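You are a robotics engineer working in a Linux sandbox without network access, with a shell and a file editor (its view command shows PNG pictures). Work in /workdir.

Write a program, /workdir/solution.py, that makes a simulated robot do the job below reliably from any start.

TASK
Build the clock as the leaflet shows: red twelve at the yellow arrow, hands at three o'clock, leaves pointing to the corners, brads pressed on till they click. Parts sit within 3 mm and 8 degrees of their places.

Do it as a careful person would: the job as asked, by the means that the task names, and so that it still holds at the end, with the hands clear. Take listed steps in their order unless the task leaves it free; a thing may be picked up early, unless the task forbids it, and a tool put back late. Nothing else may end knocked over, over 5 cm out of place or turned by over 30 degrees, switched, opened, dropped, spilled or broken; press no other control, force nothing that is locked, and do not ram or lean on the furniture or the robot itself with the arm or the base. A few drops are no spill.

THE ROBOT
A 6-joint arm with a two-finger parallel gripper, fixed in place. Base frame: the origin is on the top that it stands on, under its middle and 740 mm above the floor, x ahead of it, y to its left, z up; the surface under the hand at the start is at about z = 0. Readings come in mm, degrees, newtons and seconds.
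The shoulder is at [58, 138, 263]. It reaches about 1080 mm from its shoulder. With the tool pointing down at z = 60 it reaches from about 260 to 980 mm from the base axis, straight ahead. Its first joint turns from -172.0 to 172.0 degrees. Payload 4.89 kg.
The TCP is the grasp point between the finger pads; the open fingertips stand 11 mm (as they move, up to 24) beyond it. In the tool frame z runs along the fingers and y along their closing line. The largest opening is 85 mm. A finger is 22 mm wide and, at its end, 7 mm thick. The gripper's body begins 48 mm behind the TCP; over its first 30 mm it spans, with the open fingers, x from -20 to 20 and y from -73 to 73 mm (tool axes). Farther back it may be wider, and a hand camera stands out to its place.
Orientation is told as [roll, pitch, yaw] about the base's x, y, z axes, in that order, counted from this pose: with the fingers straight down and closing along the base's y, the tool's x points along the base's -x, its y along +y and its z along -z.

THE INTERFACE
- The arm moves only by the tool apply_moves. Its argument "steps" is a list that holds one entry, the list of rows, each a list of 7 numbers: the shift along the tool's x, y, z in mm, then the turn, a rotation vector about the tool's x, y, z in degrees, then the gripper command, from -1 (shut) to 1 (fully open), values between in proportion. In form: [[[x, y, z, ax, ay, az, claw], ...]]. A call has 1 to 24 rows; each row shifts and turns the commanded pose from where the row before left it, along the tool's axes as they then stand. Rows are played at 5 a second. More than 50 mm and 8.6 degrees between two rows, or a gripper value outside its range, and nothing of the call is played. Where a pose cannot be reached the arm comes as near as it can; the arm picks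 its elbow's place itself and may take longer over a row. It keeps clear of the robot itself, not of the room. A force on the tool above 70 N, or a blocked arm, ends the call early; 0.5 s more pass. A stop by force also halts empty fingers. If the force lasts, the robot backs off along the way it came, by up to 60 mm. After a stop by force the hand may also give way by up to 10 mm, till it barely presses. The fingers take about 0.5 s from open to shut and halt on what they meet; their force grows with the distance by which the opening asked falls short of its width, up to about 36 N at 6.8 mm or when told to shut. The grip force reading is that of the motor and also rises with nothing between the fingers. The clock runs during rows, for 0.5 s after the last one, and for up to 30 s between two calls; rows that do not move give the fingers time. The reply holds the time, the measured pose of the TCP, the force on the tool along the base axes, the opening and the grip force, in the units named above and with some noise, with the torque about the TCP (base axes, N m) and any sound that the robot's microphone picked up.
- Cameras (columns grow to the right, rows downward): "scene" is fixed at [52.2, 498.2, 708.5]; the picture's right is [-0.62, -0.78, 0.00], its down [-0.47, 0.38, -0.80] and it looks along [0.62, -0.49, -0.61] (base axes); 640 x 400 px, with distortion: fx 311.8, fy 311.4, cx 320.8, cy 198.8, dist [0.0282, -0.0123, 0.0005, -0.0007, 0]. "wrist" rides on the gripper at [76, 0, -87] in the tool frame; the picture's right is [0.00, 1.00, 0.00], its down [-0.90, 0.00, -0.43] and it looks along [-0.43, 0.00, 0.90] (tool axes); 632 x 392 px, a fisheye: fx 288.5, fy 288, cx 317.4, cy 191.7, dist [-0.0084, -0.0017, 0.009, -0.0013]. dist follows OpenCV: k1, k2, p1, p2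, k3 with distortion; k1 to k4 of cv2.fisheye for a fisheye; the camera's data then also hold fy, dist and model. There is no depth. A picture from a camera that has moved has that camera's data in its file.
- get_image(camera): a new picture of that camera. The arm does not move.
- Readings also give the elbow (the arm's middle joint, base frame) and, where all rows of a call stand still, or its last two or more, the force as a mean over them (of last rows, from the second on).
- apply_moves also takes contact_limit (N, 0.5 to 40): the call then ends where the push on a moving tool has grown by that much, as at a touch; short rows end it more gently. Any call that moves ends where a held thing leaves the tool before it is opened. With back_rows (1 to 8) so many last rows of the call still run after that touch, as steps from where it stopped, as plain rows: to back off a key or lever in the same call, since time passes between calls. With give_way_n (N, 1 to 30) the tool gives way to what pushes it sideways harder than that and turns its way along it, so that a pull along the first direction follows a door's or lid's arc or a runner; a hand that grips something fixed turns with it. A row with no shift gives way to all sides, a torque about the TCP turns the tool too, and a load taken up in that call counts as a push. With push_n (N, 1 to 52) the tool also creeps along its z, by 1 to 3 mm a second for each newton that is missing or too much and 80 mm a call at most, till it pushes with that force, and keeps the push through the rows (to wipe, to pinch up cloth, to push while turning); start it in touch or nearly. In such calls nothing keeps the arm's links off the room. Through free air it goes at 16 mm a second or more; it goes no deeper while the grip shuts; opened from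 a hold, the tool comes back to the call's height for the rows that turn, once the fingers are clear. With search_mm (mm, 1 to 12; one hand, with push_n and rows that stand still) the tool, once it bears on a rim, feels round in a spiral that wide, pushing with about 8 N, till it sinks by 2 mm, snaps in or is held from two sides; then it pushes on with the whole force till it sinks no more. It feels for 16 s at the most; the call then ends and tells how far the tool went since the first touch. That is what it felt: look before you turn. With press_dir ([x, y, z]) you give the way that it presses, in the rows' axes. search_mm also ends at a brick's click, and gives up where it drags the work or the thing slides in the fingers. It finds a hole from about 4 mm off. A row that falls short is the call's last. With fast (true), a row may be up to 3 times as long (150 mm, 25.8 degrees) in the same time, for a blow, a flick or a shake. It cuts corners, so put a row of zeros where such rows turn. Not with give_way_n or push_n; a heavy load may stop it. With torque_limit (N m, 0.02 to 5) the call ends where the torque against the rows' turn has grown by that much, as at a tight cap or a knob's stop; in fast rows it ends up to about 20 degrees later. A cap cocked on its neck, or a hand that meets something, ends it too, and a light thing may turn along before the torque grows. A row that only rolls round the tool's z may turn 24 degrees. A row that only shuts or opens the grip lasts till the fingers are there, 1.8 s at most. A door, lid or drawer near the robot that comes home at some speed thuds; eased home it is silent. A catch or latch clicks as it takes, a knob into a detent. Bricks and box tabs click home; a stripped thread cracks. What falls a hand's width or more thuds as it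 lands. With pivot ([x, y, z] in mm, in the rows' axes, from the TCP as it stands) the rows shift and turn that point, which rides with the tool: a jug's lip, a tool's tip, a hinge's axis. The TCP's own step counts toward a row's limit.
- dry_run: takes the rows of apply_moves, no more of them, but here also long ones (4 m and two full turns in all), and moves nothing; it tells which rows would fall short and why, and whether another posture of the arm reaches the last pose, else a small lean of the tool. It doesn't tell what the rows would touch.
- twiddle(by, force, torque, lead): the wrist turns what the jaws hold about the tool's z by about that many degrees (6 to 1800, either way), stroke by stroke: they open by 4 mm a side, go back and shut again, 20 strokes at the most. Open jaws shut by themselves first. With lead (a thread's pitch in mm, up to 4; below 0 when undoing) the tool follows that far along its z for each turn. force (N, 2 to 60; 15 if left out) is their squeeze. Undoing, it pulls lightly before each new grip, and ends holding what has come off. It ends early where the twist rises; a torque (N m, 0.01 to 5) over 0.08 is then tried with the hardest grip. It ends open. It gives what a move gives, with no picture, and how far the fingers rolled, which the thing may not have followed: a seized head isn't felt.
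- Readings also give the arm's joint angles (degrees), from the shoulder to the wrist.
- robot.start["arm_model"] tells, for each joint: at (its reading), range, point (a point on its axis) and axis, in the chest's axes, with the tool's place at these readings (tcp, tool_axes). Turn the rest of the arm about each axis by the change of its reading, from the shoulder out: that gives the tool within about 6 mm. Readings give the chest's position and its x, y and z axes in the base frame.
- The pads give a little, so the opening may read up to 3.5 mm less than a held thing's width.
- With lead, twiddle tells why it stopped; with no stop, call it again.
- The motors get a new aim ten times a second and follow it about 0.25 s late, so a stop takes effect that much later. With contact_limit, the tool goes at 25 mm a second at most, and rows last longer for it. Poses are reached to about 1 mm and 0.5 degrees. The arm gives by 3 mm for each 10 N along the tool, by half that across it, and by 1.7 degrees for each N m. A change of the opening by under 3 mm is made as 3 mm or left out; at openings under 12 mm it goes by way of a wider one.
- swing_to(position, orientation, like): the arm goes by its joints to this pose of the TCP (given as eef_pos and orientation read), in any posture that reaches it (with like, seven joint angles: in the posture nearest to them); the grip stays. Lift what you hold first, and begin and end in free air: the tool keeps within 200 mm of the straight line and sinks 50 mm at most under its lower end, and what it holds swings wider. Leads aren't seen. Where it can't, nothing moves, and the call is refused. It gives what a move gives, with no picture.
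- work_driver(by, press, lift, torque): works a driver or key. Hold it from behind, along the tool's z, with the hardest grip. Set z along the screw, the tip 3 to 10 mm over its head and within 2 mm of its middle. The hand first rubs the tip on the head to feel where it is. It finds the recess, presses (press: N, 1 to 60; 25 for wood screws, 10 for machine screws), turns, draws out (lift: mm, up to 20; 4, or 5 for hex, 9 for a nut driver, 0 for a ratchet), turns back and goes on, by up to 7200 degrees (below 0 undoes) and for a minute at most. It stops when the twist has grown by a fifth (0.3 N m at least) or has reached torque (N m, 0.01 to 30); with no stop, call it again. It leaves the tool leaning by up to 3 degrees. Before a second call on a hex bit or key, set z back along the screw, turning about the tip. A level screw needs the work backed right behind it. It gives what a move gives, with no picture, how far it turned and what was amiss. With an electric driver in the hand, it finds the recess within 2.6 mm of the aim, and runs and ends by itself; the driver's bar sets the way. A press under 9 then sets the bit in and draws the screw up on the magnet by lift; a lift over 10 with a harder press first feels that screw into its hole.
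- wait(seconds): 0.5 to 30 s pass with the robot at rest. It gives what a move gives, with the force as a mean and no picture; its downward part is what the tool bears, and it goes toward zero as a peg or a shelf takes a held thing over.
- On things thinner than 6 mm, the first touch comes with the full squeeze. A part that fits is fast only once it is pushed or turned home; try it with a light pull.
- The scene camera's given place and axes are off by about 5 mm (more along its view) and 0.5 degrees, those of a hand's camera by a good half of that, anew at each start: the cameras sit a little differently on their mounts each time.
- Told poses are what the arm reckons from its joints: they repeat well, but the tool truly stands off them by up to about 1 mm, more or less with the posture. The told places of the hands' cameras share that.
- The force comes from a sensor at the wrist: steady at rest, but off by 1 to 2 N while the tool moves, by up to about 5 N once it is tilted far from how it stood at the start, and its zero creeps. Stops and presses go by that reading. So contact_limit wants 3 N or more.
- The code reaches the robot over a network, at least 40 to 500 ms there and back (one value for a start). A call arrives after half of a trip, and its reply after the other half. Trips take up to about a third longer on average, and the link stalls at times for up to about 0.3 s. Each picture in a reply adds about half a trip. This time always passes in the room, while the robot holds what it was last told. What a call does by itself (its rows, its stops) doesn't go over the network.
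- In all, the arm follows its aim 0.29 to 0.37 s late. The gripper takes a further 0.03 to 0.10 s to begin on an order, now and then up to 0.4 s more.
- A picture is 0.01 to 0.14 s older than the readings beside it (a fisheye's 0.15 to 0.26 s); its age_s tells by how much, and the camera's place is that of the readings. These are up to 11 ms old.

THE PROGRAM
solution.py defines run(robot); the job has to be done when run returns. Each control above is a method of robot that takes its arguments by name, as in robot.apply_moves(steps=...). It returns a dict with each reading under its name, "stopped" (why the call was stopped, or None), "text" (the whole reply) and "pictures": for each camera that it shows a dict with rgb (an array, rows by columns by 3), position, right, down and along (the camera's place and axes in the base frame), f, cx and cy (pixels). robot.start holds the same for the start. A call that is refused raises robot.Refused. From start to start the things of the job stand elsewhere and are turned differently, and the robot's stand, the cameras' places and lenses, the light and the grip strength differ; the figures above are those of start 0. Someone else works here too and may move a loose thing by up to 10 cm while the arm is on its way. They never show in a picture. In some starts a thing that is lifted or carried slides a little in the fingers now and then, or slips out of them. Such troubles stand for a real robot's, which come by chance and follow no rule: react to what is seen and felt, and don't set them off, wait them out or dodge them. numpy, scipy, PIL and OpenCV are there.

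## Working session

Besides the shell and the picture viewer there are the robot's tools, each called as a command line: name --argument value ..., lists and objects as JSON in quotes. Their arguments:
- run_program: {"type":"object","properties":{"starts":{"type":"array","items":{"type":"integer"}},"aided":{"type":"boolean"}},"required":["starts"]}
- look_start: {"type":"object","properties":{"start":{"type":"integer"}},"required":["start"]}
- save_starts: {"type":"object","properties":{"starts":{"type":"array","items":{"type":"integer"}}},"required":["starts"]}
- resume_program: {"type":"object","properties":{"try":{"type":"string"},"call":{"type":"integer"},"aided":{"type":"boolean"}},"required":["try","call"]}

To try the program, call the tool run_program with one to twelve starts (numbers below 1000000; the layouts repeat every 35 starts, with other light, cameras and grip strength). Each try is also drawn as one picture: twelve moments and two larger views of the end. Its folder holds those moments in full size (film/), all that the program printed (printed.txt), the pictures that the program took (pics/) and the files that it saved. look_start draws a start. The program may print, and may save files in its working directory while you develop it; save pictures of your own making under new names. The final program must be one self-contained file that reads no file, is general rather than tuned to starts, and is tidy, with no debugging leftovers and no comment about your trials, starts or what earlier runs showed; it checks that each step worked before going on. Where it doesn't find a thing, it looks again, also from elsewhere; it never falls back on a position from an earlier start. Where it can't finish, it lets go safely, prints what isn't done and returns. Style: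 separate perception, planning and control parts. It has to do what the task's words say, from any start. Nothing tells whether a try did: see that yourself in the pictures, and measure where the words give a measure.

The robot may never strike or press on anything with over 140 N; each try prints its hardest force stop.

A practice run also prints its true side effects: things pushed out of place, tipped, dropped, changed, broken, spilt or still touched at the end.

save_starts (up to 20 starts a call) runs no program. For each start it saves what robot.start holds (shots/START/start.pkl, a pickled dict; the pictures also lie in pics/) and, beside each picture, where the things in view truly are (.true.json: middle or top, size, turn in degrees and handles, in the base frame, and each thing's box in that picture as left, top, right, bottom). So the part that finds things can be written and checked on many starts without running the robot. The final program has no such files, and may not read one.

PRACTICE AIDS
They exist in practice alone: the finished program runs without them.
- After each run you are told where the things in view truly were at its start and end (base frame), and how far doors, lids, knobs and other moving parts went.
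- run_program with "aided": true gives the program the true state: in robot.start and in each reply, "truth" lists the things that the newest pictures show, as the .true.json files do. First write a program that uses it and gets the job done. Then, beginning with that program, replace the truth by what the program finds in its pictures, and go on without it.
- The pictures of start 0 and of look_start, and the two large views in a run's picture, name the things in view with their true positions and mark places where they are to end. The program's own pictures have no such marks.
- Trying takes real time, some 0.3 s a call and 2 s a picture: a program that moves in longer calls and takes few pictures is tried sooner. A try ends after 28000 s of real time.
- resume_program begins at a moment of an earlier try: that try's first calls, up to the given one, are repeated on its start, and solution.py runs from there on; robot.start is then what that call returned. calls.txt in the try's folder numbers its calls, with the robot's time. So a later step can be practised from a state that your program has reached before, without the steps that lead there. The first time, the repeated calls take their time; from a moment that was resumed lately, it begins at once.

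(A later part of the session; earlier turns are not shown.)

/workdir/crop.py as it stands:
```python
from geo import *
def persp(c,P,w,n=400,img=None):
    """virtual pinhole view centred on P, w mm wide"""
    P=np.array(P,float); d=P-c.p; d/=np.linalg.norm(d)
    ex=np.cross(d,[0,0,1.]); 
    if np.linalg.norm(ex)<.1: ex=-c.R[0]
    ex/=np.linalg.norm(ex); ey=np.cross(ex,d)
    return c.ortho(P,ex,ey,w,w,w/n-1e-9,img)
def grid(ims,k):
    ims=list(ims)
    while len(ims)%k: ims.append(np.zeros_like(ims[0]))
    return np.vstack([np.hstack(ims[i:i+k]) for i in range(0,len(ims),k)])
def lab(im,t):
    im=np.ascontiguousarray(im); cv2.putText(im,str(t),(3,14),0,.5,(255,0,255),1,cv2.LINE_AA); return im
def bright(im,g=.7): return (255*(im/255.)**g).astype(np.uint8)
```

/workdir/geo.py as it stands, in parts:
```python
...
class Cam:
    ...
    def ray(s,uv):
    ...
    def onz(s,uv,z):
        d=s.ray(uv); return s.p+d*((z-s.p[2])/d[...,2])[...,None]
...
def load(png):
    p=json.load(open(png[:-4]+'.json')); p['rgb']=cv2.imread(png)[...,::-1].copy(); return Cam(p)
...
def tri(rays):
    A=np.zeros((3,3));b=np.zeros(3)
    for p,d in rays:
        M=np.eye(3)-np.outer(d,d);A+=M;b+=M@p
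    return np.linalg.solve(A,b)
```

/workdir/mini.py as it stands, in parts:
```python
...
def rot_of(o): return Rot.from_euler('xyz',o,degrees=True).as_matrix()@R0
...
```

View /workdir/v/a.png

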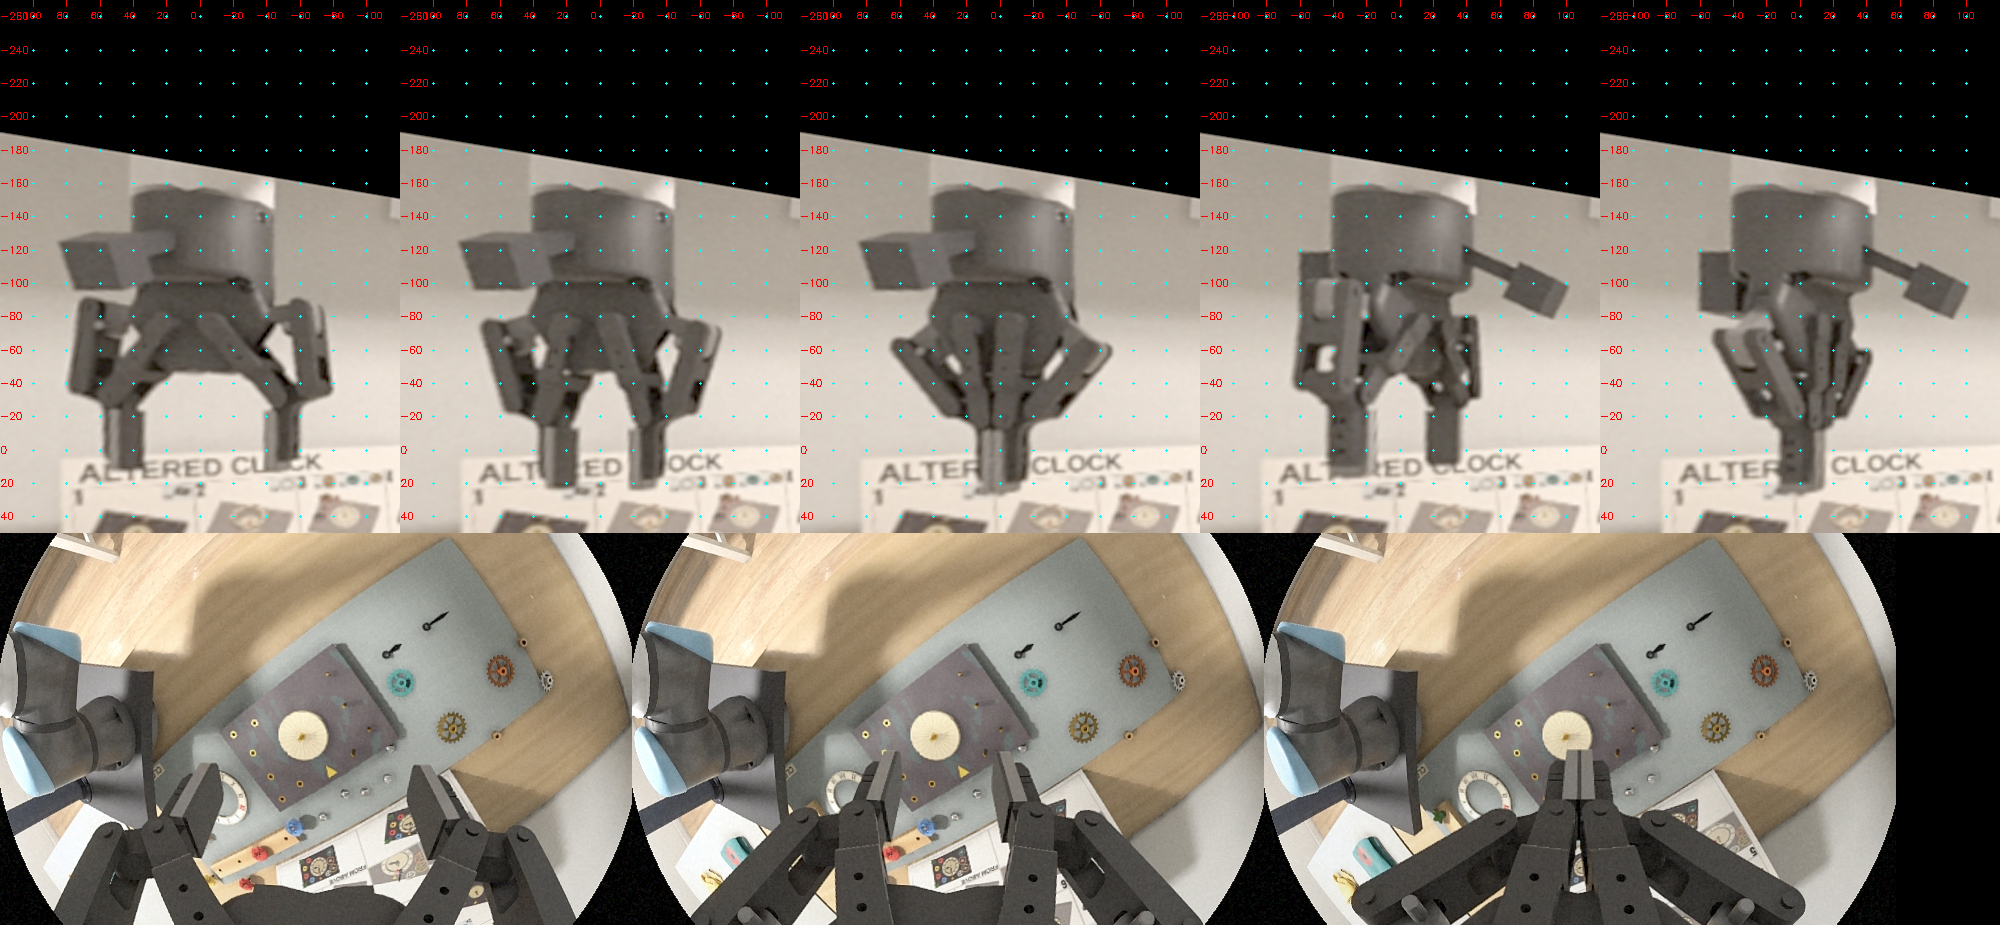

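View /workdir/v/b.png

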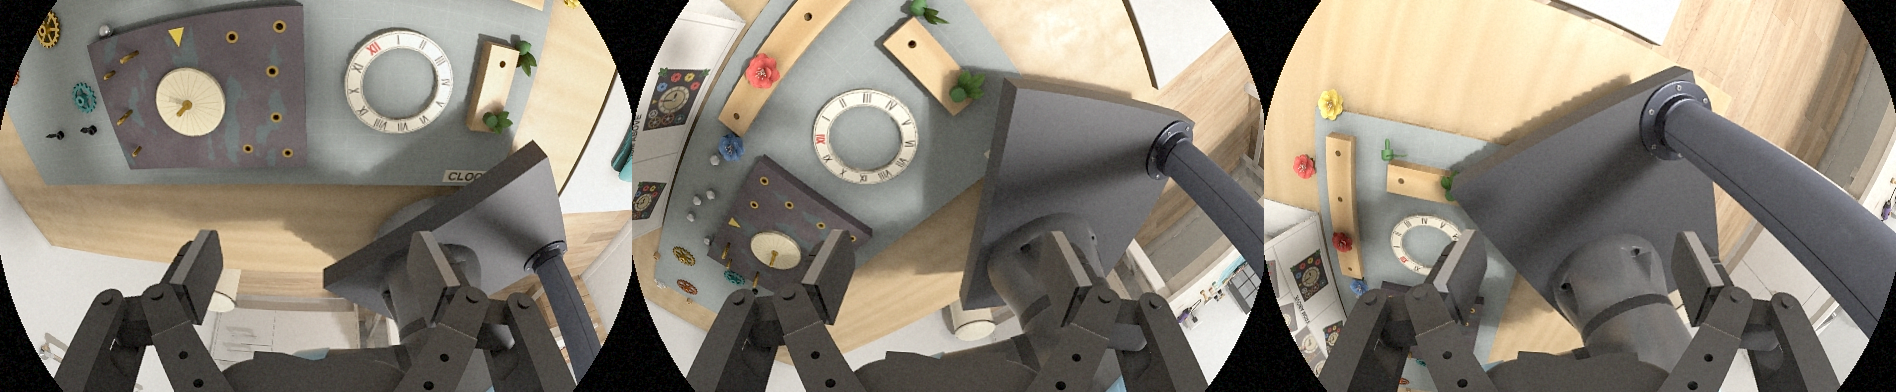

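```bash
cd /workdir; python3 -c "
from crop import *
from mini import rot_of
o=pickle.load(open('runs/006_start4/shots.pkl','rb'))
P=[Cam(x[1]) for x in o if x[0]=='ped']
def T(*a): return tri([(P[i].p,P[i].ray(np.array([u-632*i,v],float))) for i,u,v in a]).round(0)
print('corner front right top',T((0,546,151),(1,1018,79),(2,1456,191)))
print('corner front right low',T((0,535,141),(1,1003,78)))
print('front left',T((0,324,289),(1,975,309)), T((0,324,270),(1,961,303)))
print('mast',T((0,547,258),(1,1170,148),(2,1675,120)))
print('back right',P[2].onz(np.array([1692-1264,72.]),100),P[2].onz(np.array([1672-1264,68.]),100))
print('rack',P[1].onz(np.array([[906-632,25],[883-632,52],[955-632,112]],float),25))
G=[x for x in o if x[0]=='grip']
def tool(k,px,py):
    x=G[k];c=Cam(x[1]);p=np.array(x[2]['eef_pos']);R=rot_of(x[2]['orientation'])
    ex=R[:,1] if k<3 else R[:,0]
    if ex@c.R[0]<0: ex=-ex
    Q=p+ex*(px*.6-120)+R[:,2]*(py*.6-270)
    d=Q-c.p; return R.T@(c.p-p),R.T@d/np.linalg.norm(d)
print(tool(0,58,241),tool(3,100,252))
print(tri([tool(0,58,241),tool(3,100,252)]),tri([tool(0,73,287),tool(3,100,310)]))
for i in [0,3,5,7,10,21,23]:
  s=pickle.load(open(f'shots/{i}/start.pkl','rb')); print(s['arm_model']['range'], s['pictures']['scene']['position'])
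"
```

```text
corner front right top [ 146. -217.   91.]
corner front right low [ 152. -215.   73.]
front left [125. 155.  83.] [155. 126.  79.]
mast [ -85. -171.  103.]
back right [-118.94975182 -213.9063185   100.        ] [ -97.39656789 -226.29977903  100.        ]
rack [[ 238.32919861 -253.12387998   25.        ]
 [ 259.32194194 -225.83781627   25.        ]
 [ 182.184446   -161.52449805   25.        ]]
(array([ 422.05434017, -256.86154482,  -22.05948179]), array([-0.7632008 ,  0.61854984, -0.18687064])) (array([255.72437762, 422.72000485, -22.52066141]), array([-0.5886818 , -0.78817979, -0.179517  ]))
[   2.72820433   80.13190989 -112.29541809] [ -1.43686942  75.44809284 -85.34447235]
[[-170.0, 170.0], [-95.0, 112.0], [0.0, 0.0], [2.0, 164.0], [-66.0, 273.0], [-170.0, 170.0], [-175.0, 175.0]] [ 52.2 498.2 708.5]
[[-170.0, 170.0], [-95.0, 112.0], [0.0, 0.0], [2.0, 164.0], [-66.0, 273.0], [-170.0, 170.0], [-175.0, 175.0]] [222.4 647.8 548.5]
[[-170.0, 170.0], [-95.0, 112.0], [0.0, 0.0], [2.0, 164.0], [-66.0, 273.0], [-170.0, 170.0], [-175.0, 175.0]] [400.  497.4 548.3]
[[-170.0, 170.0], [-95.0, 112.0], [0.0, 0.0], [2.0, 164.0], [-66.0, 273.0], [-170.0, 170.0], [-175.0, 175.0]] [  49.7 -497.9  707.3]
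[[-170.0, 170.0], [-95.0, 112.0], [0.0, 0.0], [2.0, 164.0], [-66.0, 273.0], [-170.0, 170.0], [-175.0, 175.0]] [398.5 497.1 709.2]
[[-170.0, 170.0], [-95.0, 112.0], [0.0, 0.0], [2.0, 164.0], [-66.0, 273.0], [-170.0, 170.0], [-175.0, 175.0]] [  51.5 -497.9  548.3]
[[-170.0, 170.0], [-95.0, 112.0], [0.0, 0.0], [2.0, 164.0], [-66.0, 273.0], [-170.0, 170.0], [-175.0, 175.0]] [220.9 647.5 548.5]
```

```bash
mkdir -p /workdir/src; cd /workdir/src; cat > a_geometry.py <<'E'
import cv2
import numpy as np
from scipy import ndimage
from scipy.spatial.transform import Rotation

# ======================================================================================
# Geometry.  Lengths are in mm, angles in degrees, poses are 4 x 4 matrices.
# ======================================================================================

X, Y, Z = np.eye(3)
TOOL_DOWN = np.diag([-1.0, 1.0, -1.0])


def unit(v):
    v = np.asarray(v, float)
    return v / (np.linalg.norm(v, axis=-1, keepdims=True) + 1e-12)


def turn(axis, degrees):
    return Rotation.from_rotvec(unit(axis) * np.radians(degrees)).as_matrix()


def turn_onto(a, b):
    """The smallest rotation that takes direction a to direction b."""
    axis = np.cross(a, b)
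    if np.linalg.norm(axis) < 1e-9:
        axis = np.cross(a, X if abs(unit(a)[0]) < 0.9 else Y)
    return turn(axis, angle(a, b))


def angle(a, b):
    return np.degrees(np.arccos(np.clip(np.sum(unit(a) * unit(b), axis=-1), -1, 1)))


def heading(v):
    return np.degrees(np.arctan2(v[1], v[0]))


def wrap(degrees):
    return (degrees + 180) % 360 - 180


def pose(position=(0, 0, 0), rotation=None):
    T = np.eye(4)
    T[:3, 3] = position
    if rotation is not None:
        T[:3, :3] = rotation
    return T


def invert(T):
    return pose(-T[:3, :3].T @ T[:3, 3], T[:3, :3].T)


def apply(T, points):
    return np.asarray(points, float) @ T[:3, :3].T + T[:3, 3]


def shifted(T, offset):
    return pose(T[:3, 3] + offset, T[:3, :3])


def nudged(T, change):
    """T shifted by change[:3] and turned about its own origin by the vector change[3:]."""
    return pose(T[:3, 3] + change[:3],
                Rotation.from_rotvec(np.radians(change[3:6])).as_matrix() @ T[:3, :3])


def turn_between(A, B):
    """The rotation vector, in A's axes, that leads from pose A to pose B."""
    return np.degrees(Rotation.from_matrix(A[:3, :3].T @ B[:3, :3]).as_rotvec())


def blend(A, B, share):
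    rotation = Rotation.from_rotvec(np.radians(turn_between(A, B)) * share).as_matrix()
    return pose(A[:3, 3] + share * (B[:3, 3] - A[:3, 3]), A[:3, :3] @ rotation)


def distance(A, B):
    return np.linalg.norm(A[:3, 3] - B[:3, 3])


def sphere_directions(count):
    height = 1 - 2 * (np.arange(count) + 0.5) / count
    around = np.arange(count) * np.pi * (3 - np.sqrt(5))
    radius = np.sqrt(1 - height ** 2)
    return np.stack([radius * np.cos(around), radius * np.sin(around), height], axis=1)


# ======================================================================================
# Shapes: triangle meshes that can tell which of their edges a camera sees.
# ======================================================================================

def lathe(profile, sides=24, at=(0, 0, 0)):
    """Triangles of a body of revolution; the (radius, height) profile runs bottom to top."""
    around = np.linspace(0, 2 * np.pi, sides + 1)
    stretch = 2 / (1 + np.cos(np.pi / sides))
    rings = [np.stack([stretch * r * np.cos(around), stretch * r * np.sin(around),
                       np.full(sides + 1, float(h))], axis=1) for r, h in profile]
    triangles = []
    for low, high in zip(rings, rings[1:]):
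        triangles += [np.stack([low[:-1], low[1:], high[1:]], axis=1),
                      np.stack([low[:-1], high[1:], high[:-1]], axis=1)]
    return np.concatenate(triangles) + at


def sheet(corners):
    """Triangles of a flat polygon that is star-shaped about its mean, corners anticlockwise."""
    corners = np.asarray(corners, float)
    middle = np.broadcast_to(corners.mean(axis=0), corners.shape)
    return np.stack([middle, corners, np.roll(corners, -1, axis=0)], axis=1)


def prism(outline, bottom, top):
    low = np.array([(x, y, bottom) for x, y in outline], float)
    high = low + (top - bottom) * Z
    next_low, next_high = np.roll(low, -1, axis=0), np.roll(high, -1, axis=0)
    return np.concatenate([sheet(high), sheet(low[::-1]),
                           np.stack([low, next_low, next_high], axis=1),
                           np.stack([low, next_high, high], axis=1)])


def box(low, high):
    return prism([(low[0], low[1]), (high[0], low[1]), (high[0], high[1]), (low[0], high[1])],
                 low[2], high[2])


def hidden_behind(triangles, eye, points, slack=0.6):
    """Which points have one of the triangles between them and the eye."""
    a, b, c = (triangles[:, k] - eye for k in range(3))
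    volume = np.einsum("ij,ij->i", a, np.cross(b, c))
    sides = np.stack([np.cross(b, c), np.cross(c, a), np.cross(a, b)])
    sides = (sides / np.where(np.abs(volume) < 1e-6, np.inf, volume)[:, None]).astype(np.float32)
    rays = (points - eye).astype(np.float32)
    u, v, w = (rays @ side.T for side in sides)
    beyond = 1 + slack / np.linalg.norm(rays, axis=1, keepdims=True)
    return ((u > 0) & (v > 0) & (w > 0) & (u + v + w > beyond)).any(axis=1)


class Shape:
    """A mesh made of pieces; `plain` pieces only hide things and have no edges to look for."""

    CREASE = 50

    def __init__(self, pieces, plain=(), spacing=1.6):
        pieces = [self._without_slivers(piece) for piece in pieces]
        self.triangles = np.concatenate(pieces + [self._without_slivers(p) for p in plain])
        self.normals = self._normals(self.triangles)
        samples = [self._edge_samples(piece, spacing) for piece in pieces]
        self.points, self.tangents, self.left, self.right, self.inward, self.lengths = (
            np.concatenate(column) for column in zip(*samples))
        self.piece = np.concatenate([np.full(len(s[0]), k) for k, s in enumerate(samples)])
        self.crease = angle(self.left, self.right) > self.CREASE
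        self.vertices = np.unique(self.triangles.reshape(-1, 3).round(2), axis=0)

    @staticmethod
    def _normals(triangles):
        return unit(np.cross(triangles[:, 1] - triangles[:, 0], triangles[:, 2] - triangles[:, 0]))

    @classmethod
    def _without_slivers(cls, triangles):
        return triangles[np.linalg.norm(cls._normals(triangles), axis=1) > 0.5]

    @classmethod
    def _edge_samples(cls, triangles, spacing):
        edges = {}
        for triangle, normal in zip(triangles.round(4) + 0.0, cls._normals(triangles)):
            for k in range(3):
                ends = tuple(sorted([tuple(triangle[k]), tuple(triangle[k - 1])]))
                edges.setdefault(ends, []).append((normal, triangle[k - 2]))
        rows = []
        for ends, faces in edges.items():
            a, b = np.array(ends)
            left, right = faces[0][0], faces[1][0] if len(faces) > 1 else -faces[0][0]
            if left @ right > 0.9995:
                continue
            length = np.linalg.norm(b - a)
            count = max(1, round(length / spacing))
            inward = unit(faces[0][1] - (a + b) / 2)
            rows += [(a + (b - a) * (k + 0.5) / count, (b - a) / length, left, right, inward,
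                      length / count) for k in range(count)]
        return [np.array(column) for column in zip(*rows)]

    def visible_edges(self, eye):
        """Indices of the edge samples that show from the eye, and which are on a contour."""
        sight = eye - self.points
        left = np.einsum("ij,ij->i", self.left, sight) > 0
        right = np.einsum("ij,ij->i", self.right, sight) > 0
        contour = left != right
        index = np.flatnonzero(contour | (self.crease & left))
        index = index[~hidden_behind(self.triangles, eye, self.points[index])]
        return index, contour[index]
E
cat > ../eng.py <<'E'
import sys; sys.path.insert(0,'/workdir/src')
from a_geometry import *
CAMERA_ON_TOOL=None
class View:
    def __init__(s,p,tool=None,opening=85.):
        axes=np.array([p['right'],p['down'],p['along']],float).T
        s.told=pose(p['position'],Rotation.from_matrix(axes).as_matrix()); s.T=s.told
        s.f=np.array([p['f'],p['fy']]); s.c=np.array([p['cx'],p['cy']]); s.k=np.array(p['dist']); s.rgb=p['rgb']; s.tool=tool; s.opening=opening
        r,g,b=np.moveaxis(s.rgb.astype(np.float32),2,0)
        L=cv2.GaussianBlur((r+g+b)/3,(0,0),.5); s.feat=np.dstack([L,cv2.GaussianBlur(r-g,(0,0),.8),cv2.GaussianBlur((r+g)/2-b,(0,0),.8)])
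    def lens(s,Q):
        r=np.hypot(Q[...,0],Q[...,1])+1e-9; t=np.arctan2(r,Q[...,2]); t2=t*t; k=s.k
        return Q[...,:2]*(t*(1+t2*(k[0]+t2*(k[1]+t2*(k[2]+t2*k[3]))))/r)[...,None]*s.f+s.c
    def proj(s,P): return s.lens(apply(invert(s.T),P))
    def fingers(s):
        h=s.opening/2; tip=tip_of(s.opening)
        B=[]
        for sg in (-1,1):
            for lo,hi in (((-11.5,h-1,tip-38),(11.5,h+9,tip+.8)),((-20,h-2,-90),(20,h+42,tip-33))):
                ys=sorted([sg*lo[1],sg*hi[1]]); B.append(box((lo[0],ys[0],lo[2]),(hi[0],ys[1],hi[2])))
        B.append(box((-22,-40,-100),(24,40,-46)))
        return apply(s.tool,np.concatenate(B))
def tip_of(o): return np.interp(o,[0,15,30,43,60,72,85],[24,24.2,23.3,21.8,18.8,15.6,11])
def sample(img,uv):
    sh=uv.shape[:-1]; m=uv.reshape(-1,uv.shape[-2],2).astype(np.float32)
    return cv2.remap(img,m,None,cv2.INTER_CUBIC,borderMode=cv2.BORDER_REPLICATE).reshape(sh+img.shape[2:])
def align(shape,views,place,x,prior,widths=(4,2.5,1.5,1,.8),g0=4.,ret=False):
    """place(x,view)->pose of the part in camera axes"""
    x=np.array(x,float); x0=x.copy(); prior=np.asarray(prior,float)
    for w in widths:
        s=np.arange(-np.ceil(3*w+1),np.ceil(3*w+1)+.1,.5)
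        Js=[];Gs=[];Ws=[];info=[]
        for vi,v in enumerate(views):
            M=place(x,v); eye=invert(M)[:3,3]
            idx,con=shape.visible_edges(eye); P=shape.points[idx]
            Q=apply(M,P); uv=v.lens(Q)
            ok=(uv[:,0]>5)&(uv[:,0]<626)&(uv[:,1]>4)&(uv[:,1]<387)&(np.linalg.norm(uv-v.c,axis=1)<305)
            ok&=~hidden_behind(v.fingers(),v.T[:3,3],apply(v.T,Q))
            idx,P,uv=idx[ok],P[ok],uv[ok]
            if not len(P): continue
            t=v.lens(apply(M,P+shape.tangents[idx]*.1))-uv; ln=np.linalg.norm(t,axis=1)*10*shape.lengths[idx]; t=unit(t); n=np.stack([t[:,1],-t[:,0]],1)
            J=np.stack([((v.lens(apply(place(x+e*1e-3,v),P))-uv)*n).sum(1)*1e3 for e in np.eye(len(x))],1)
            pts=uv[:,None]+s[None,:,None]*n[:,None]
            prof=sum(sample(v.feat,pts+k*t[:,None]) for k in (-1,0,1))/3
            g=np.linalg.norm(prof[:,2:]-prof[:,:-2],axis=2)
            a,b,c=g[:,:-2],g[:,1:-1],g[:,2:]
            peak=(b>a)&(b>=c); off=np.where(peak,(a-c)/(2*(a-2*b+c)-1e-9),0)*.5
            Gs.append(np.stack([s[2:-2]+off,peak*b*b/(b*b+g0*g0)],0)); Js.append(J); Ws.append(np.minimum(ln/3,1)); info.append((vi,idx,uv,n))
        J=np.concatenate(Js); S,G=np.concatenate(Gs,1); W=np.concatenate(Ws); G=G**2
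        d=np.zeros(len(x))
        for it in range(6):
            e=S-(J@d)[:,None]; p=G*np.exp(-.5*(e/w)**2); m=p.sum(1); mu=(p*S).sum(1)/(m+1e-9); wt=W*m/(m+.25)/w**2
            d=np.linalg.solve(J.T@(J*wt[:,None])+np.diag(1/prior**2),J.T@(wt*mu)+(x0-x)/prior**2)
        x=x+d
    score=(W*p.max(1)).sum()/W.sum()
    if ret: return x,score,info,mu-J@d,wt
    return x,score
E
cat > ../cal1.py <<'E'
from eng import *
import pickle
from mini import rot_of
o=pickle.load(open('runs/006_start4/shots.pkl','rb'))
V=[View(x[1],pose(x[2]['eef_pos'],rot_of(x[2]['orientation'])),x[2]['opening']) for x in o if x[0]=='cal']
print([np.round(np.array(x[2]['eef_pos'])-x[3],1).tolist() for x in o if x[0]=='cal'][:8])
eyes=np.array([[60,68,0],[98,27,0],[98,-27,0],[60,-68,0],[108,-74,0],[108,74,0]],float)
def eyelet(at,ri=3.3,ro=6.5): return lathe([(ro,0),(ri,0)],16,at)
def mk(): return Shape([eyelet(e) for e in eyes]+[sheet([(0,66,0),(9,87,0),(-9,87,0)]),sheet([(-130,-95,0),(130,-95,0),(130,95,0),(-130,95,0)])],plain=[lathe([(42,0),(42,9),(0,9)])],spacing=3)
P0=pose([442,53,22],turn(Z,-135))
def place(x,v): return invert(v.told@nudged(np.eye(4),x[6:12]))@nudged(P0,x[:6])
x=np.zeros(12); pr=[5,5,5,.5,.5,2,4,4,4,.5,.5,.5]
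x,sc,info,res,wt=align(mk(),V,place,x,pr,widths=(8,6,4,2.5,1.5,1,.8),ret=True)
print(x.round(2),sc,np.sqrt((wt*res**2).sum()/wt.sum()))
for v in V: v.T=v.told@nudged(np.eye(4),x[6:12])
PL=nudged(P0,x[:6])
def local(shape,at,pr=(2,2,2),views=V,**k):
    y,sc=align(shape,views,lambda y,v:invert(v.T)@PL@pose(at+y),np.zeros(3),pr,**k); return (at+y).round(2),round(sc,2)
if __name__=='__main__':
  for e in eyes: print(local(Shape([eyelet((0,0,0))]),e))
  for ri in (3,3.3,3.6): print('ri',ri,local(Shape([lathe([(ri,0),(0,0)],16)]),eyes[0],widths=(1.5,1,.6)))
  for ri in (6,6.3,6.6,7): print('ro',ri,local(Shape([lathe([(ri,0),(0,0)],16)]),eyes[0],widths=(1.5,1,.6)))
  for r in (41,41.5,42,42.5,43): print('boss',r,local(Shape([lathe([(r,0),(0,0)],64)],spacing=4),np.array([0,0,9.]),widths=(2,1.5,1,.6)))
  for at,h in (((-55.5,68),31),((-87.3,-3),31),((-94,-58),18),((-97,53),18),((0,0),40)):
    print('post',local(Shape([lathe([(3,-h+(11 if h==40 else 0)),(3,-3),(1.6,0),(0,0)],16)]),np.array([*at,h])))
  # per view residual shifts
  for v in V:
    y,sc=align(mk(),[v],lambda y,v:invert(v.T)@nudged(PL,np.r_[y[:3],0,0,y[3]]),np.zeros(4),[2,2,2,1],widths=(1.5,1,.8)); print(y.round(2),round(sc,2),end='; ')
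E
cd ..; time python3 cal1.py
```

```text
[[0.3, 0.0, -0.8], [0.2, 0.2, -1.0], [0.3, 0.3, -1.0], [0.4, 0.3, -1.1], [0.5, 0.4, -1.2], [0.1, 0.1, -0.5], [0.2, 0.1, -0.7], [-0.1, 0.2, -0.7]]
[-1.21 -0.42  5.85  0.03  0.18  0.18  0.49  1.6  -3.11 -0.14  0.27 -0.54] 0.7913686684602836 0.41717116040291696
(array([60.14, 67.82,  0.18]), np.float64(0.86))
(array([98.1 , 27.66,  0.12]), np.float64(0.88))
(array([ 9.796e+01, -2.642e+01,  7.000e-02]), np.float64(0.88))
(array([ 59.79, -67.4 ,   0.07]), np.float64(0.87))
(array([ 1.0784e+02, -7.4500e+01,  3.0000e-02]), np.float64(0.88))
(array([108.26,  74.72,   0.19]), np.float64(0.87))
ri 3 (array([60.18, 67.76,  0.21]), np.float64(0.6))
ri 3.3 (array([60.13, 67.81,  0.17]), np.float64(0.84))
ri 3.6 (array([60.13, 67.82,  0.15]), np.float64(0.9))
ro 6 (array([60.12, 67.8 ,  0.26]), np.float64(0.84))
ro 6.3 (array([60.14, 67.81,  0.21]), np.float64(0.9))
ro 6.6 (array([60.17, 67.83,  0.16]), np.float64(0.67))
ro 7 (array([60.88, 68.28, -0.36]), np.float64(0.43))
boss 41 (array([ 0.04, -0.45,  8.75]), np.float64(0.56))
boss 41.5 (array([ 0.48, -0.69,  8.24]), np.float64(0.55))
boss 42 (array([ 0.61, -0.7 ,  7.21]), np.float64(0.57))
boss 42.5 (array([ 0.08, -0.29,  6.11]), np.float64(0.76))
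boss 43 (array([-0.04, -0.25,  5.53]), np.float64(0.79))
post (array([-55.11,  69.09,  31.49]), np.float64(0.75))
post (array([-88.39,  -2.99,  31.2 ]), np.float64(0.77))
post (array([-95.44, -58.04,  18.15]), np.float64(0.77))
post (array([-97.28,  52.16,  18.25]), np.float64(0.75))
post (array([-0.28, -0.19, 34.66]), np.float64(0.65))
[-0.05 -0.15  0.12  0.02] 0.86; [ 0.37 -0.03  0.11 -0.07] 0.84; [ 0.15  0.01  0.02 -0.01] 0.83; [ 0.26  0.09 -0.2   0.08] 0.81; [ 0.04  0.08 -0.06  0.03] 0.76; [ 0.09  0.03 -0.02  0.01] 0.73; [-0.   -0.06  0.23  0.03] 0.82; [-0.1  -0.03 -0.27  0.06] 0.78; [-0.17 -0.01 -0.01 -0.01] 0.77; [ 0.06  0.11 -0.05  0.02] 0.84; [ 0.04 -0.08 -0.16  0.08] 0.87; [-0.14  0.08 -0.11  0.  ] 0.82; [-0.17 -0.07 -0.01 -0.03] 0.87; [-0.36 -0.08  0.12 -0.04] 0.86; [ 0.14  0.22  0.03 -0.08] 0.85; [-0.31 -0.13  0.14 -0.02] 0.77; [ 0.06  0.3  -0.17  0.02] 0.78; [-0.25 -0.14  0.11  0.02] 0.78; [-0.12  0.06 -0.17  0.06] 0.78; [ 0.02 -0.21 -0.14  0.03] 0.74; 
real	0m3.670s
user	0m3.541s
sys	0m0.239s
```

```bash
cd /workdir
cat > src/e_kinematics.py <<'E'
class Kinematics:
    """Forward and inverse kinematics for many poses at once, from the robot's own arm model."""

    def __init__(self, start):
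        model = start["arm_model"]
        chest = pose(start["chest position"], np.array(start["chest axes"]).T)
        self.used = np.flatnonzero(np.linalg.norm(model["axis"], axis=1) > 0.5)
        self.axes = unit(np.array(model["axis"])[self.used]) @ chest[:3, :3].T
        self.points = apply(chest, np.array(model["point"])[self.used])
        self.home = np.array(model["at"])[self.used]
        self.limits = np.array(model["range"])[self.used]
        self.tool = chest @ pose(model["tcp"], np.array(model["tool_axes"]).T)

    def forward(self, joints):
        """Tool poses, and a point on and the direction of each joint's axis."""
        T = np.tile(np.eye(4), (len(joints), 1, 1))
        points, axes = [], []
        for axis, point, change in zip(self.axes, self.points, (joints - self.home).T):
            points.append(T[:, :3, :3] @ point + T[:, :3, 3])
            axes.append(T[:, :3, :3] @ axis)
            step = np.tile(np.eye(4), (len(joints), 1, 1))
            step[:, :3, :3] = Rotation.from_rotvec(np.radians(change)[:, None] * axis).as_matrix()
            step[:, :3, 3] = point - step[:, :3, :3] @ point
            T = T @ step
        return T @ self.tool, np.stack(points, axis=1), np.stack(axes, axis=1)

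    def inverse(self, tools):
        """Joint angles for tool poses, in the posture of the start, and which are in reach."""
        joints = np.tile(self.home, (len(tools), 1))
        offset, at_home = (tools[:, :3, 3] - self.points[0]).T, self.tool[:3, 3] - self.points[0]
        swing = heading(offset) - heading(at_home)
        joints[:, 0] += swing
        joints[:, -1] += wrap(swing - yaw_of(tools) + yaw_of(self.tool))
        lever = 250.0
        for _ in range(24):
            now, points, axes = self.forward(joints)
            twist = Rotation.from_matrix(tools[:, :3, :3] @ now[:, :3, :3].transpose(0, 2, 1))
            error = np.hstack([tools[:, :3, 3] - now[:, :3, 3], lever * twist.as_rotvec()])
            if np.abs(error).max() < 0.2:
                break
            J = np.concatenate([np.cross(axes, now[:, None, :3, 3] - points), lever * axes], axis=2)
            step = np.degrees(np.linalg.solve(J @ J.transpose(0, 2, 1) + 60 * np.eye(6),
                                              J @ error[..., None])[..., 0])
            joints += step / np.maximum(1, np.abs(step).max(axis=1, keepdims=True) / 20)
            joints[:, :-1] = np.clip(joints[:, :-1], self.limits[:-1, 0] + 4, self.limits[:-1, 1] - 4)
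        joints[:, -1] = wrap(joints[:, -1])
        in_range = (joints[:, -1] > self.limits[-1, 0] + 6) & (joints[:, -1] < self.limits[-1, 1] - 6)
        return joints, in_range & (np.abs(error).max(axis=1) < 1)


def yaw_of(tools):
    """The turn of tool poses about their own axis, counted from the upright pose."""
    R = tools[..., :3, :3] @ TOOL_DOWN
    return np.degrees(np.arctan2(R[..., 1, 0] - R[..., 0, 1], R[..., 0, 0] + R[..., 1, 1]))


def tool_pose(position, yaw, direction=-Z):
    """A tool that points in a direction and is turned by yaw about it."""
    return pose(position, turn_onto(-Z, direction) @ turn(Z, yaw) @ TOOL_DOWN)
E
cat > t.py <<'E'
exec(open('src/a_geometry.py').read()); exec(open('src/e_kinematics.py').read())
import pickle,time
from mini import rot_of
s=pickle.load(open('shots/4/start.pkl','rb')); K=Kinematics(s)
o=pickle.load(open('runs/006_start4/shots.pkl','rb'))
T=np.array([pose(x[2]['eef_pos'],rot_of(x[2]['orientation'])) for x in o]); q=np.array([x[2]['joint angles'] for x in o])[:,K.used]
F=K.forward(q)[0]; print(np.abs(F-T)[:,:3,3].max(0))
j,ok=K.inverse(T); print(np.abs(j-q).max(0),ok.mean())
T=np.array([tool_pose([r,0,35],0) for r in range(960,1030,5)]+[tool_pose([r,0,35],0) for r in range(200,300,10)]); t=time.time(); j,ok=K.inverse(T); print(time.time()-t,[(int(a[0,3]),int(b),int(c[2])) for a,b,c in zip(T,ok,j)])
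T=np.array([tool_pose([881,-442,35],-27),tool_pose([86,-259,55],-70),tool_pose([173,-193,55],-50),tool_pose([236,85,35],20)]); j,ok=K.inverse(T); print(j.round(),ok)
t=time.time(); K.inverse(np.tile(T,(200,1,1))); print(time.time()-t)
E
python3 t.py
```

```text
[0.83694357 0.47189186 0.70872184]
[0.07562965 0.09780069 0.14299813 0.13046914 0.08174181 0.11501972] 0.9375
0.0093841552734375 [(960, 1, 29), (965, 1, 26), (970, 1, 23), (975, 1, 19), (980, 1, 14), (985, 1, 7), (990, 0, 6), (995, 0, 6), (1000, 0, 6), (1005, 0, 6), (1010, 0, 6), (1015, 0, 6), (1020, 0, 6), (1025, 0, 6), (200, 0, 160), (210, 0, 160), (220, 0, 160), (230, 0, 160), (240, 0, 160), (250, 0, 160), (260, 0, 160), (270, 0, 160), (280, 0, 160), (290, 0, 160)]
[[ -37.   92.    6.   86.   90.  -10.]
 [-115.    8.  160.  170.   90.  -45.]
 [ -97.   -0.  160.  168.   90.  -47.]
 [ -18.   -0.  160.  175.   90.  -38.]] [False False False False]
0.09860515594482422
```

```bash
cd /workdir/src; sed -i 's/self.limits\[:-1, 0\] + 4, self.limits\[:-1, 1\] - 4)/low[:-1], high[:-1])/; s/        lever = 250.0/        low, high = self.limits[:, 0] + self.MARGIN, self.limits[:, 1] - self.MARGIN\n        lever = 250.0/; s/        in_range = .*/        in_range = (joints[:, -1] > low[-1]) \& (joints[:, -1] < high[-1])/' e_kinematics.py
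python3 - <<'E'
s=open('e_kinematics.py').read()
s=s.replace('''own arm model."""
''','''own arm model."""

    MARGIN = np.array([5, 5, 2.5, 5, 5, 7])
''')
open('e_kinematics.py','w').write(s)
E
cat > f_space.py <<'E'
class HeightMap:
    """The workplace as a map of heights, to test tool poses against."""

    ORIGIN, SIZE = np.array([-400.0, -1000.0]), (2000, 1700)
    COARSE = 5
    TALL = 2000.0

    def __init__(self):
        self.heights = np.zeros(self.SIZE, np.float32)
        self._widened = {}

    def copy(self):
        other = HeightMap()
        other.heights = self.heights.copy()
        return other

    def add(self, triangles):
        """Raises the map to the highest corner of each triangle."""
        corners = (triangles[..., :2] - self.ORIGIN).round().astype(np.int32)
        low = np.clip(corners.min(axis=(0, 1)), 0, None)
        high = np.clip(corners.max(axis=(0, 1)) + 1, low, None)
        region = self.heights[low[1]:high[1], low[0]:high[0]]
        if region.size:
            layer, tops = np.zeros_like(region), triangles[..., 2].max(axis=1)
            for k in np.argsort(tops):
                cv2.fillConvexPoly(layer, corners[k] - low, float(tops[k]))
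            np.maximum(region, layer, out=region)
        self._widened.clear()

    def at(self, points, margin=0):
        """The greatest height within the margin of each point."""
        cell = 1 if margin < 8 else self.COARSE
        if margin not in self._widened:
            heights = self.heights
            if cell > 1:
                heights = cv2.dilate(heights, np.ones((cell, cell), np.uint8))
                heights = np.ascontiguousarray(heights[cell // 2::cell, cell // 2::cell])
            size = 2 * round(margin / cell) + 1
            self._widened[margin] = cv2.dilate(
                heights, cv2.getStructuringElement(cv2.MORPH_ELLIPSE, (size, size)))
        heights = self._widened[margin]
        index = ((points[..., :2] - self.ORIGIN + 0.5) / cell).astype(int)
        return heights[np.clip(index[..., 1], 0, heights.shape[0] - 1),
                       np.clip(index[..., 0], 0, heights.shape[1] - 1)]

    def clearance(self, tools, points, margin):
        """For each tool pose, how high the lowest of these points on the tool stays."""
        placed = points @ tools[:, :3, :3].transpose(0, 2, 1) + tools[:, None, :3, 3]
        return (placed[..., 2] - self.at(placed, margin)).min(axis=1)


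def box_points(low, high, spacing):
    ticks = [np.linspace(a, b, 2 + int((b - a) / spacing)) for a, b in zip(low, high)]
    points = np.stack(np.meshgrid(*ticks), axis=-1).reshape(-1, 3)
    return points[(np.isclose(points, low) | np.isclose(points, high)).any(axis=1)]


def pad_points(opening):
    return np.concatenate([box_points(*pad, 4) for pad in finger_pads(opening)])


def hand_points(opening):
    return np.concatenate([box_points(*part, 16) for part in finger_links(opening) + HAND_BODY])


class Planner:
    """Chooses tool poses that the arm reaches without touching anything, and ways to them."""

    TRAVEL_HEIGHT = 135
    LINK_RADIUS = 62

    def __init__(self, kinematics):
        self.kinematics = kinematics

    def arm_clear(self, tools, space, opening):
        """Which poses are in reach with the hand's body and the arm's links clear; the joints."""
        good = space.clearance(tools, hand_points(opening), 10) > 5
        joints = np.tile(self.kinematics.home, (len(tools), 1))
        if good.any():
            joints[good], reached = self.kinematics.inverse(tools[good])
            points = self.kinematics.forward(joints[good])[1]
            elbow, wrist = points[:, 2], points[:, 3]
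            behind = [tools[good, :3, 3] - length * tools[good, :3, 2] for length in (190, 245)]
            links = np.stack([wrist + share * (elbow - wrist) for share in (0, 0.2, 0.4)]
                             + [points[:, 4]] + behind, axis=1)
            room = links[..., 2] - space.at(links, self.LINK_RADIUS)
            good[good] = reached & (room.min(axis=1) > self.LINK_RADIUS)
        return good, joints

    def pose_clear(self, tools, space, opening, gap):
        """As arm_clear, with the fingertips at least the gap above everything."""
        good, joints = self.arm_clear(tools, space, opening)
        return good & (space.clearance(tools, pad_points(opening), 5) > gap), joints

    def sweep(self, start, goal):
        """Poses from start to goal, turning the way round that the last joint allows."""
        joints = self.kinematics.inverse(np.array([start, goal]))[0]
        swing = joints[1] - joints[0]
        spin = swing[0] - swing[-1]
        spin += wrap(yaw_of(goal) - yaw_of(start) - spin)
        lean = angle(start[:3, 2], goal[:3, 2])
        count = int(max(distance(start, goal) / 36, np.hypot(spin, lean) / 6.5)) + 1
        return np.array([tool_pose(start[:3, 3] + share * (goal[:3, 3] - start[:3, 3]),
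                                   yaw_of(start) + share * spin,
                                   start[:3, 2] + share * (goal[:3, 2] - start[:3, 2]))
                         for share in np.linspace(0, 1, count + 1)[1:]])

    def route(self, start, goal, space, opening, gap):
        """A free way between two poses: straight, over the top, or by way of the middle."""
        def lifted(T, height):
            return shifted(T, max(0, height - T[2, 3]) * Z)

        def middle(T, height):
            outward = unit((T[:3, 3] - self.kinematics.points[0]) * (1, 1, 0))
            position = (self.kinematics.points[0] + 400 * outward) * (1, 1, 0) + height * Z
            return tool_pose(position, yaw_of(T))

        height = self.TRAVEL_HEIGHT
        ways = [[], [lifted(start, height), lifted(goal, height)]]
        for height in (height, height + 70, height + 200):
            up, down = lifted(start, height), lifted(goal, height)
            ways += [[up, down], [up, middle(up, height), down], [up, middle(down, height), down],
                     [up, middle(up, height), middle(down, height), down],
                     [middle(up, height), middle(down, height)]]
        ends = np.array([start, goal])
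        least = min(gap, space.clearance(ends, pad_points(opening), 5).min() - 2)
        for stations in ways:
            stations = [start] + stations + [goal]
            way = np.concatenate([self.sweep(a, b) for a, b in zip(stations, stations[1:])])
            between = way[[distance(T, start) > 20 and distance(T, goal) > 20 for T in way]]
            joints, reached = self.kinematics.inverse(way)
            if not reached[1:].all() or np.abs(np.diff(joints, axis=0)).max(initial=0) > 40:
                continue
            if len(between) == 0 or self.pose_clear(between, space, opening, least)[0].all():
                return way
        return None

    def viewpoint(self, target, reach, space, opening, gap, now, wish=None, unlike=()):
        """A tool pose from which the hand camera sees the target from about that far.

        wish is the line of sight that is preferred; those in unlike are to be avoided."""
        candidates, costs, sights = [], [], []
        for yaw in np.arange(-180, 180, 15.0):
            forward, left = turn(Z, yaw) @ X, turn(Z, yaw) @ Y
            for pitch, roll in ((0, 0), (12, 0), (25, 0), (40, 0), (-14, 0), (-28, 0), (-42, 0),
                                (0, 20), (0, -20), (-20, 20), (-20, -20), (20, 20), (20, -20)):
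                direction = -Z + np.tan(np.radians(pitch)) * forward + np.tan(np.radians(roll)) * left
                T = tool_pose((0, 0, 0), yaw, direction)
                for slant, longer in ((28, 1), (10, 1), (22, 1.25), (0, 1.25), (10, 1.6)):
                    sight = T[:3, :3] @ turn(Y, -slant) @ Z
                    position = target - longer * reach * sight - T[:3, :3] @ CAMERA_PLACE
                    candidates.append(shifted(T, position))
                    sights.append(sight)
                    costs.append(np.hypot(pitch, roll) / 30 + 4 * (longer - 1) + (28 - slant) / 60)
        candidates, costs, sights = np.array(candidates), np.array(costs), np.array(sights)
        costs += np.abs(wrap(yaw_of(candidates) - yaw_of(now))) / 250
        costs += np.clip(angle(sights, -Z) - 45, 0, None) / 8
        if wish is not None:
            costs += angle(sights, wish) / 12
        for other in unlike:
            costs += np.clip(42 - angle(sights, other), 0, None) / 8
        for back in (25, 45, 70):
            blocker = target - back * sights
            costs += 3 * (space.at(blocker) > blocker[:, 2] + 2)
        order = np.argsort(costs)
        for batch in np.array_split(order, 12):
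            good = self.pose_clear(candidates[batch], space, opening, gap)[0]
            yield from candidates[batch[good]]
E
cat > b_hand.py <<'E'
# ======================================================================================
# The robot's hand and stand.
# ======================================================================================

WIDEST = 85.0
CAMERA_PLACE = np.array([76.0, 0.0, -87.0])
HAND_BODY = [((-20, -73, -95), (20, 73, -48)), ((-56, -42, -160), (42, 42, -88)),
             ((42, -20, -125), (100, 20, -78))]


def fingertip(opening):
    """How far the fingertips stand beyond the TCP."""
    return np.interp(opening, [0, 15, 30, 43, 60, 72, 85], [24, 24.2, 23.3, 21.8, 18.8, 15.6, 11])


def both_sides(low, high):
    return [(low, high), ((low[0], -high[1], low[2]), (high[0], -low[1], high[2]))]


def finger_pads(opening):
    half, tip = opening / 2, fingertip(opening)
    return both_sides((-11, half, tip - 38), (11, half + 7, tip))


def finger_links(opening):
    half, tip = opening / 2, fingertip(opening)
    return (both_sides((-14, half, tip - 58), (14, half + 28, tip - 38))
            + both_sides((-20, half, tip - 75), (20, min(73, half + 48), tip - 52)))


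def stand_triangles():
    """The plate that the arm stands on, its shoulder and the camera mast."""
    return np.concatenate([box((-125, -222, 0), (153, 155, 101)),
                           lathe([(70, 0), (70, 330), (0, 330)], at=(60, 0, 0)),
                           lathe([(50, 0), (50, 900), (0, 900)], at=(-85, -171, 0))])
E
cat > g_arm.py <<'E'
class Arm:
    """Plays lists of tool poses on the robot and keeps its latest readings."""

    ROWS_PER_CALL = 24
    STEP, TURN = 46.0, 8.2

    def __init__(self, robot):
        self.robot = robot
        self.reply = robot.start
        self.claw = float(np.clip(2 * robot.start["opening"] / WIDEST - 1, -1, 1))

    @property
    def tool(self):
        rotation = Rotation.from_euler("xyz", self.reply["orientation"], degrees=True)
        return pose(self.reply["eef_pos"], rotation.as_matrix() @ TOOL_DOWN)

    @property
    def opening(self):
        return self.reply["opening"]

    @property
    def force(self):
        return np.array(self.reply["force"])

    @property
    def stopped(self):
        return self.reply["stopped"]

    def rows(self, poses, step=STEP):
        """The rows that lead from the present pose through these, each within the limits."""
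        rows, last = [], self.tool
        for goal in poses:
            start = last
            count = int(max(distance(start, goal) / step,
                            np.linalg.norm(turn_between(start, goal)) / self.TURN)) + 1
            for k in range(1, count + 1):
                T = blend(start, goal, k / count)
                shift = last[:3, :3].T @ (T[:3, 3] - last[:3, 3])
                rows.append([*map(float, shift), *map(float, turn_between(last, T)), self.claw])
                last = T
        return rows

    def still(self, count):
        return [[0.0] * 6 + [self.claw]] * count

    def play(self, rows, **options):
        """Plays the rows; False if the robot stopped on the way."""
        for first in range(0, len(rows), self.ROWS_PER_CALL):
            self.reply = self.robot.apply_moves(steps=[rows[first:first + self.ROWS_PER_CALL]],
                                                **options)
            if self.stopped:
                return False
        return True

    def move(self, poses, step=STEP, rest=2, **options):
        return self.play(self.rows(poses, step) + self.still(rest), **options)

    def set_opening(self, opening):
        self.claw = float(np.clip(2 * opening / WIDEST - 1, -1, 1))
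        return self.play(self.still(4))
E
cat > ../build.sh <<'E'
#!/bin/bash
# usage: build.sh [extra dev file]   -> solution.py
cd /workdir
python3 - "$@" <<'P'
import glob,sys
parts=[open(f).read().strip('\n') for f in sorted(glob.glob('src/[a-z]_*.py'))]
lib='\n\n\n'.join(parts)+'\n'
open('lib.py','w').write(lib)
open('solution.py','w').write(lib+''.join('\n\n'+open(f).read() for f in sys.argv[1:]))
P
E
chmod +x ../build.sh; cd ..; cat > dev_collect.py <<'E'
import pickle,time
def truth_of(r):
    T=r.get('truth') or []; return T['things'] if isinstance(T,dict) else T
def run(robot):
    arm=Arm(robot); K=Kinematics(robot.start); P=Planner(K); out=[]
    T=truth_of(robot.start)
    ring=[t for t in T if t['name'].startswith('cream')][0]; plq=[t for t in T if t['name'].startswith('clock')][0]
    M=pose((0,0,0),turn(Z,ring['yaw']-40)); M[:3,3]=np.array([*ring['centre'][:2],0])-235*M[:3,0]-10*M[:3,1]
    S=HeightMap(); S.add(stand_triangles()); S.add(apply(M,box((-500,-200,0),(500,300,45))))
    S.add(apply(pose([*plq['centre'][:2],0],turn(Z,plq['yaw'])),box((-130,-95,0),(130,95,63))))
    for k in range(16): S.add(apply(M,box((-220,210+10*k,0),(220,380,17.3*(k+1)))))
    S.add(apply(M,box((-900,430,0),(900,900,2000))))
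    def pic(name):
        r=robot.get_image(camera='wrist'); out.append((name,r['pictures']['wrist'],arm.tool,arm.opening))
    def go(G):
        w=P.route(arm.tool,G,S,85,25)
        if w is None: print('no route',G[:3,3].round()); return False
        if not arm.move(w): print('stopped',arm.stopped)
        e=distance(arm.tool,G)
        if e>4: print('off',G[:3,3].round(),round(e,1),turn_between(arm.tool,G).round(1),arm.reply['joint angles'])
        return True
    def view(name,target,reach,wish=None,unlike=()):
        for n,G in enumerate(P.viewpoint(np.array(target,float),reach,S,85,15,arm.tool,wish,unlike)):
            if go(G): pic(name); return
            if n>3: break
        print('no view',name,target)
    arm.move([shifted(arm.tool,(335-arm.tool[2,3])*Z)])
    for az in (30,-10,-50):
        go(tool_pose(K.points[0]*(1,1,0)+turn(Z,az)@X*420+335*Z,az)); pic('over')
    pl=np.array([*plq['centre'][:2],28.]); az=heading(pl)
    for yaw,z,tilt in ((-120,115,0),(-60,150,0),(0,115,0),(60,150,0),(120,115,0),(0,150,30),(0,150,-25)):
        d=turn(Z,az+yaw)@turn(Y,-tilt)@-Z
        go(tool_pose(pl-d*(z-28),az+yaw,d)); pic('cal')
    t0=time.time()
    for y,xs in ((0,(420,300,170,0,-170,-300,-420)),(185,(-420,-290,-150,0,150,290,420))):
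        for x in xs: view('survey',apply(M,(x,y,10)),235,-Z+.15*M[:3,1])
    print(time.time()-t0)
    pickle.dump((out,M,T,robot.start),open('shots.pkl','wb'))
E
./build.sh dev_collect.py
```

```text
(no output)
```

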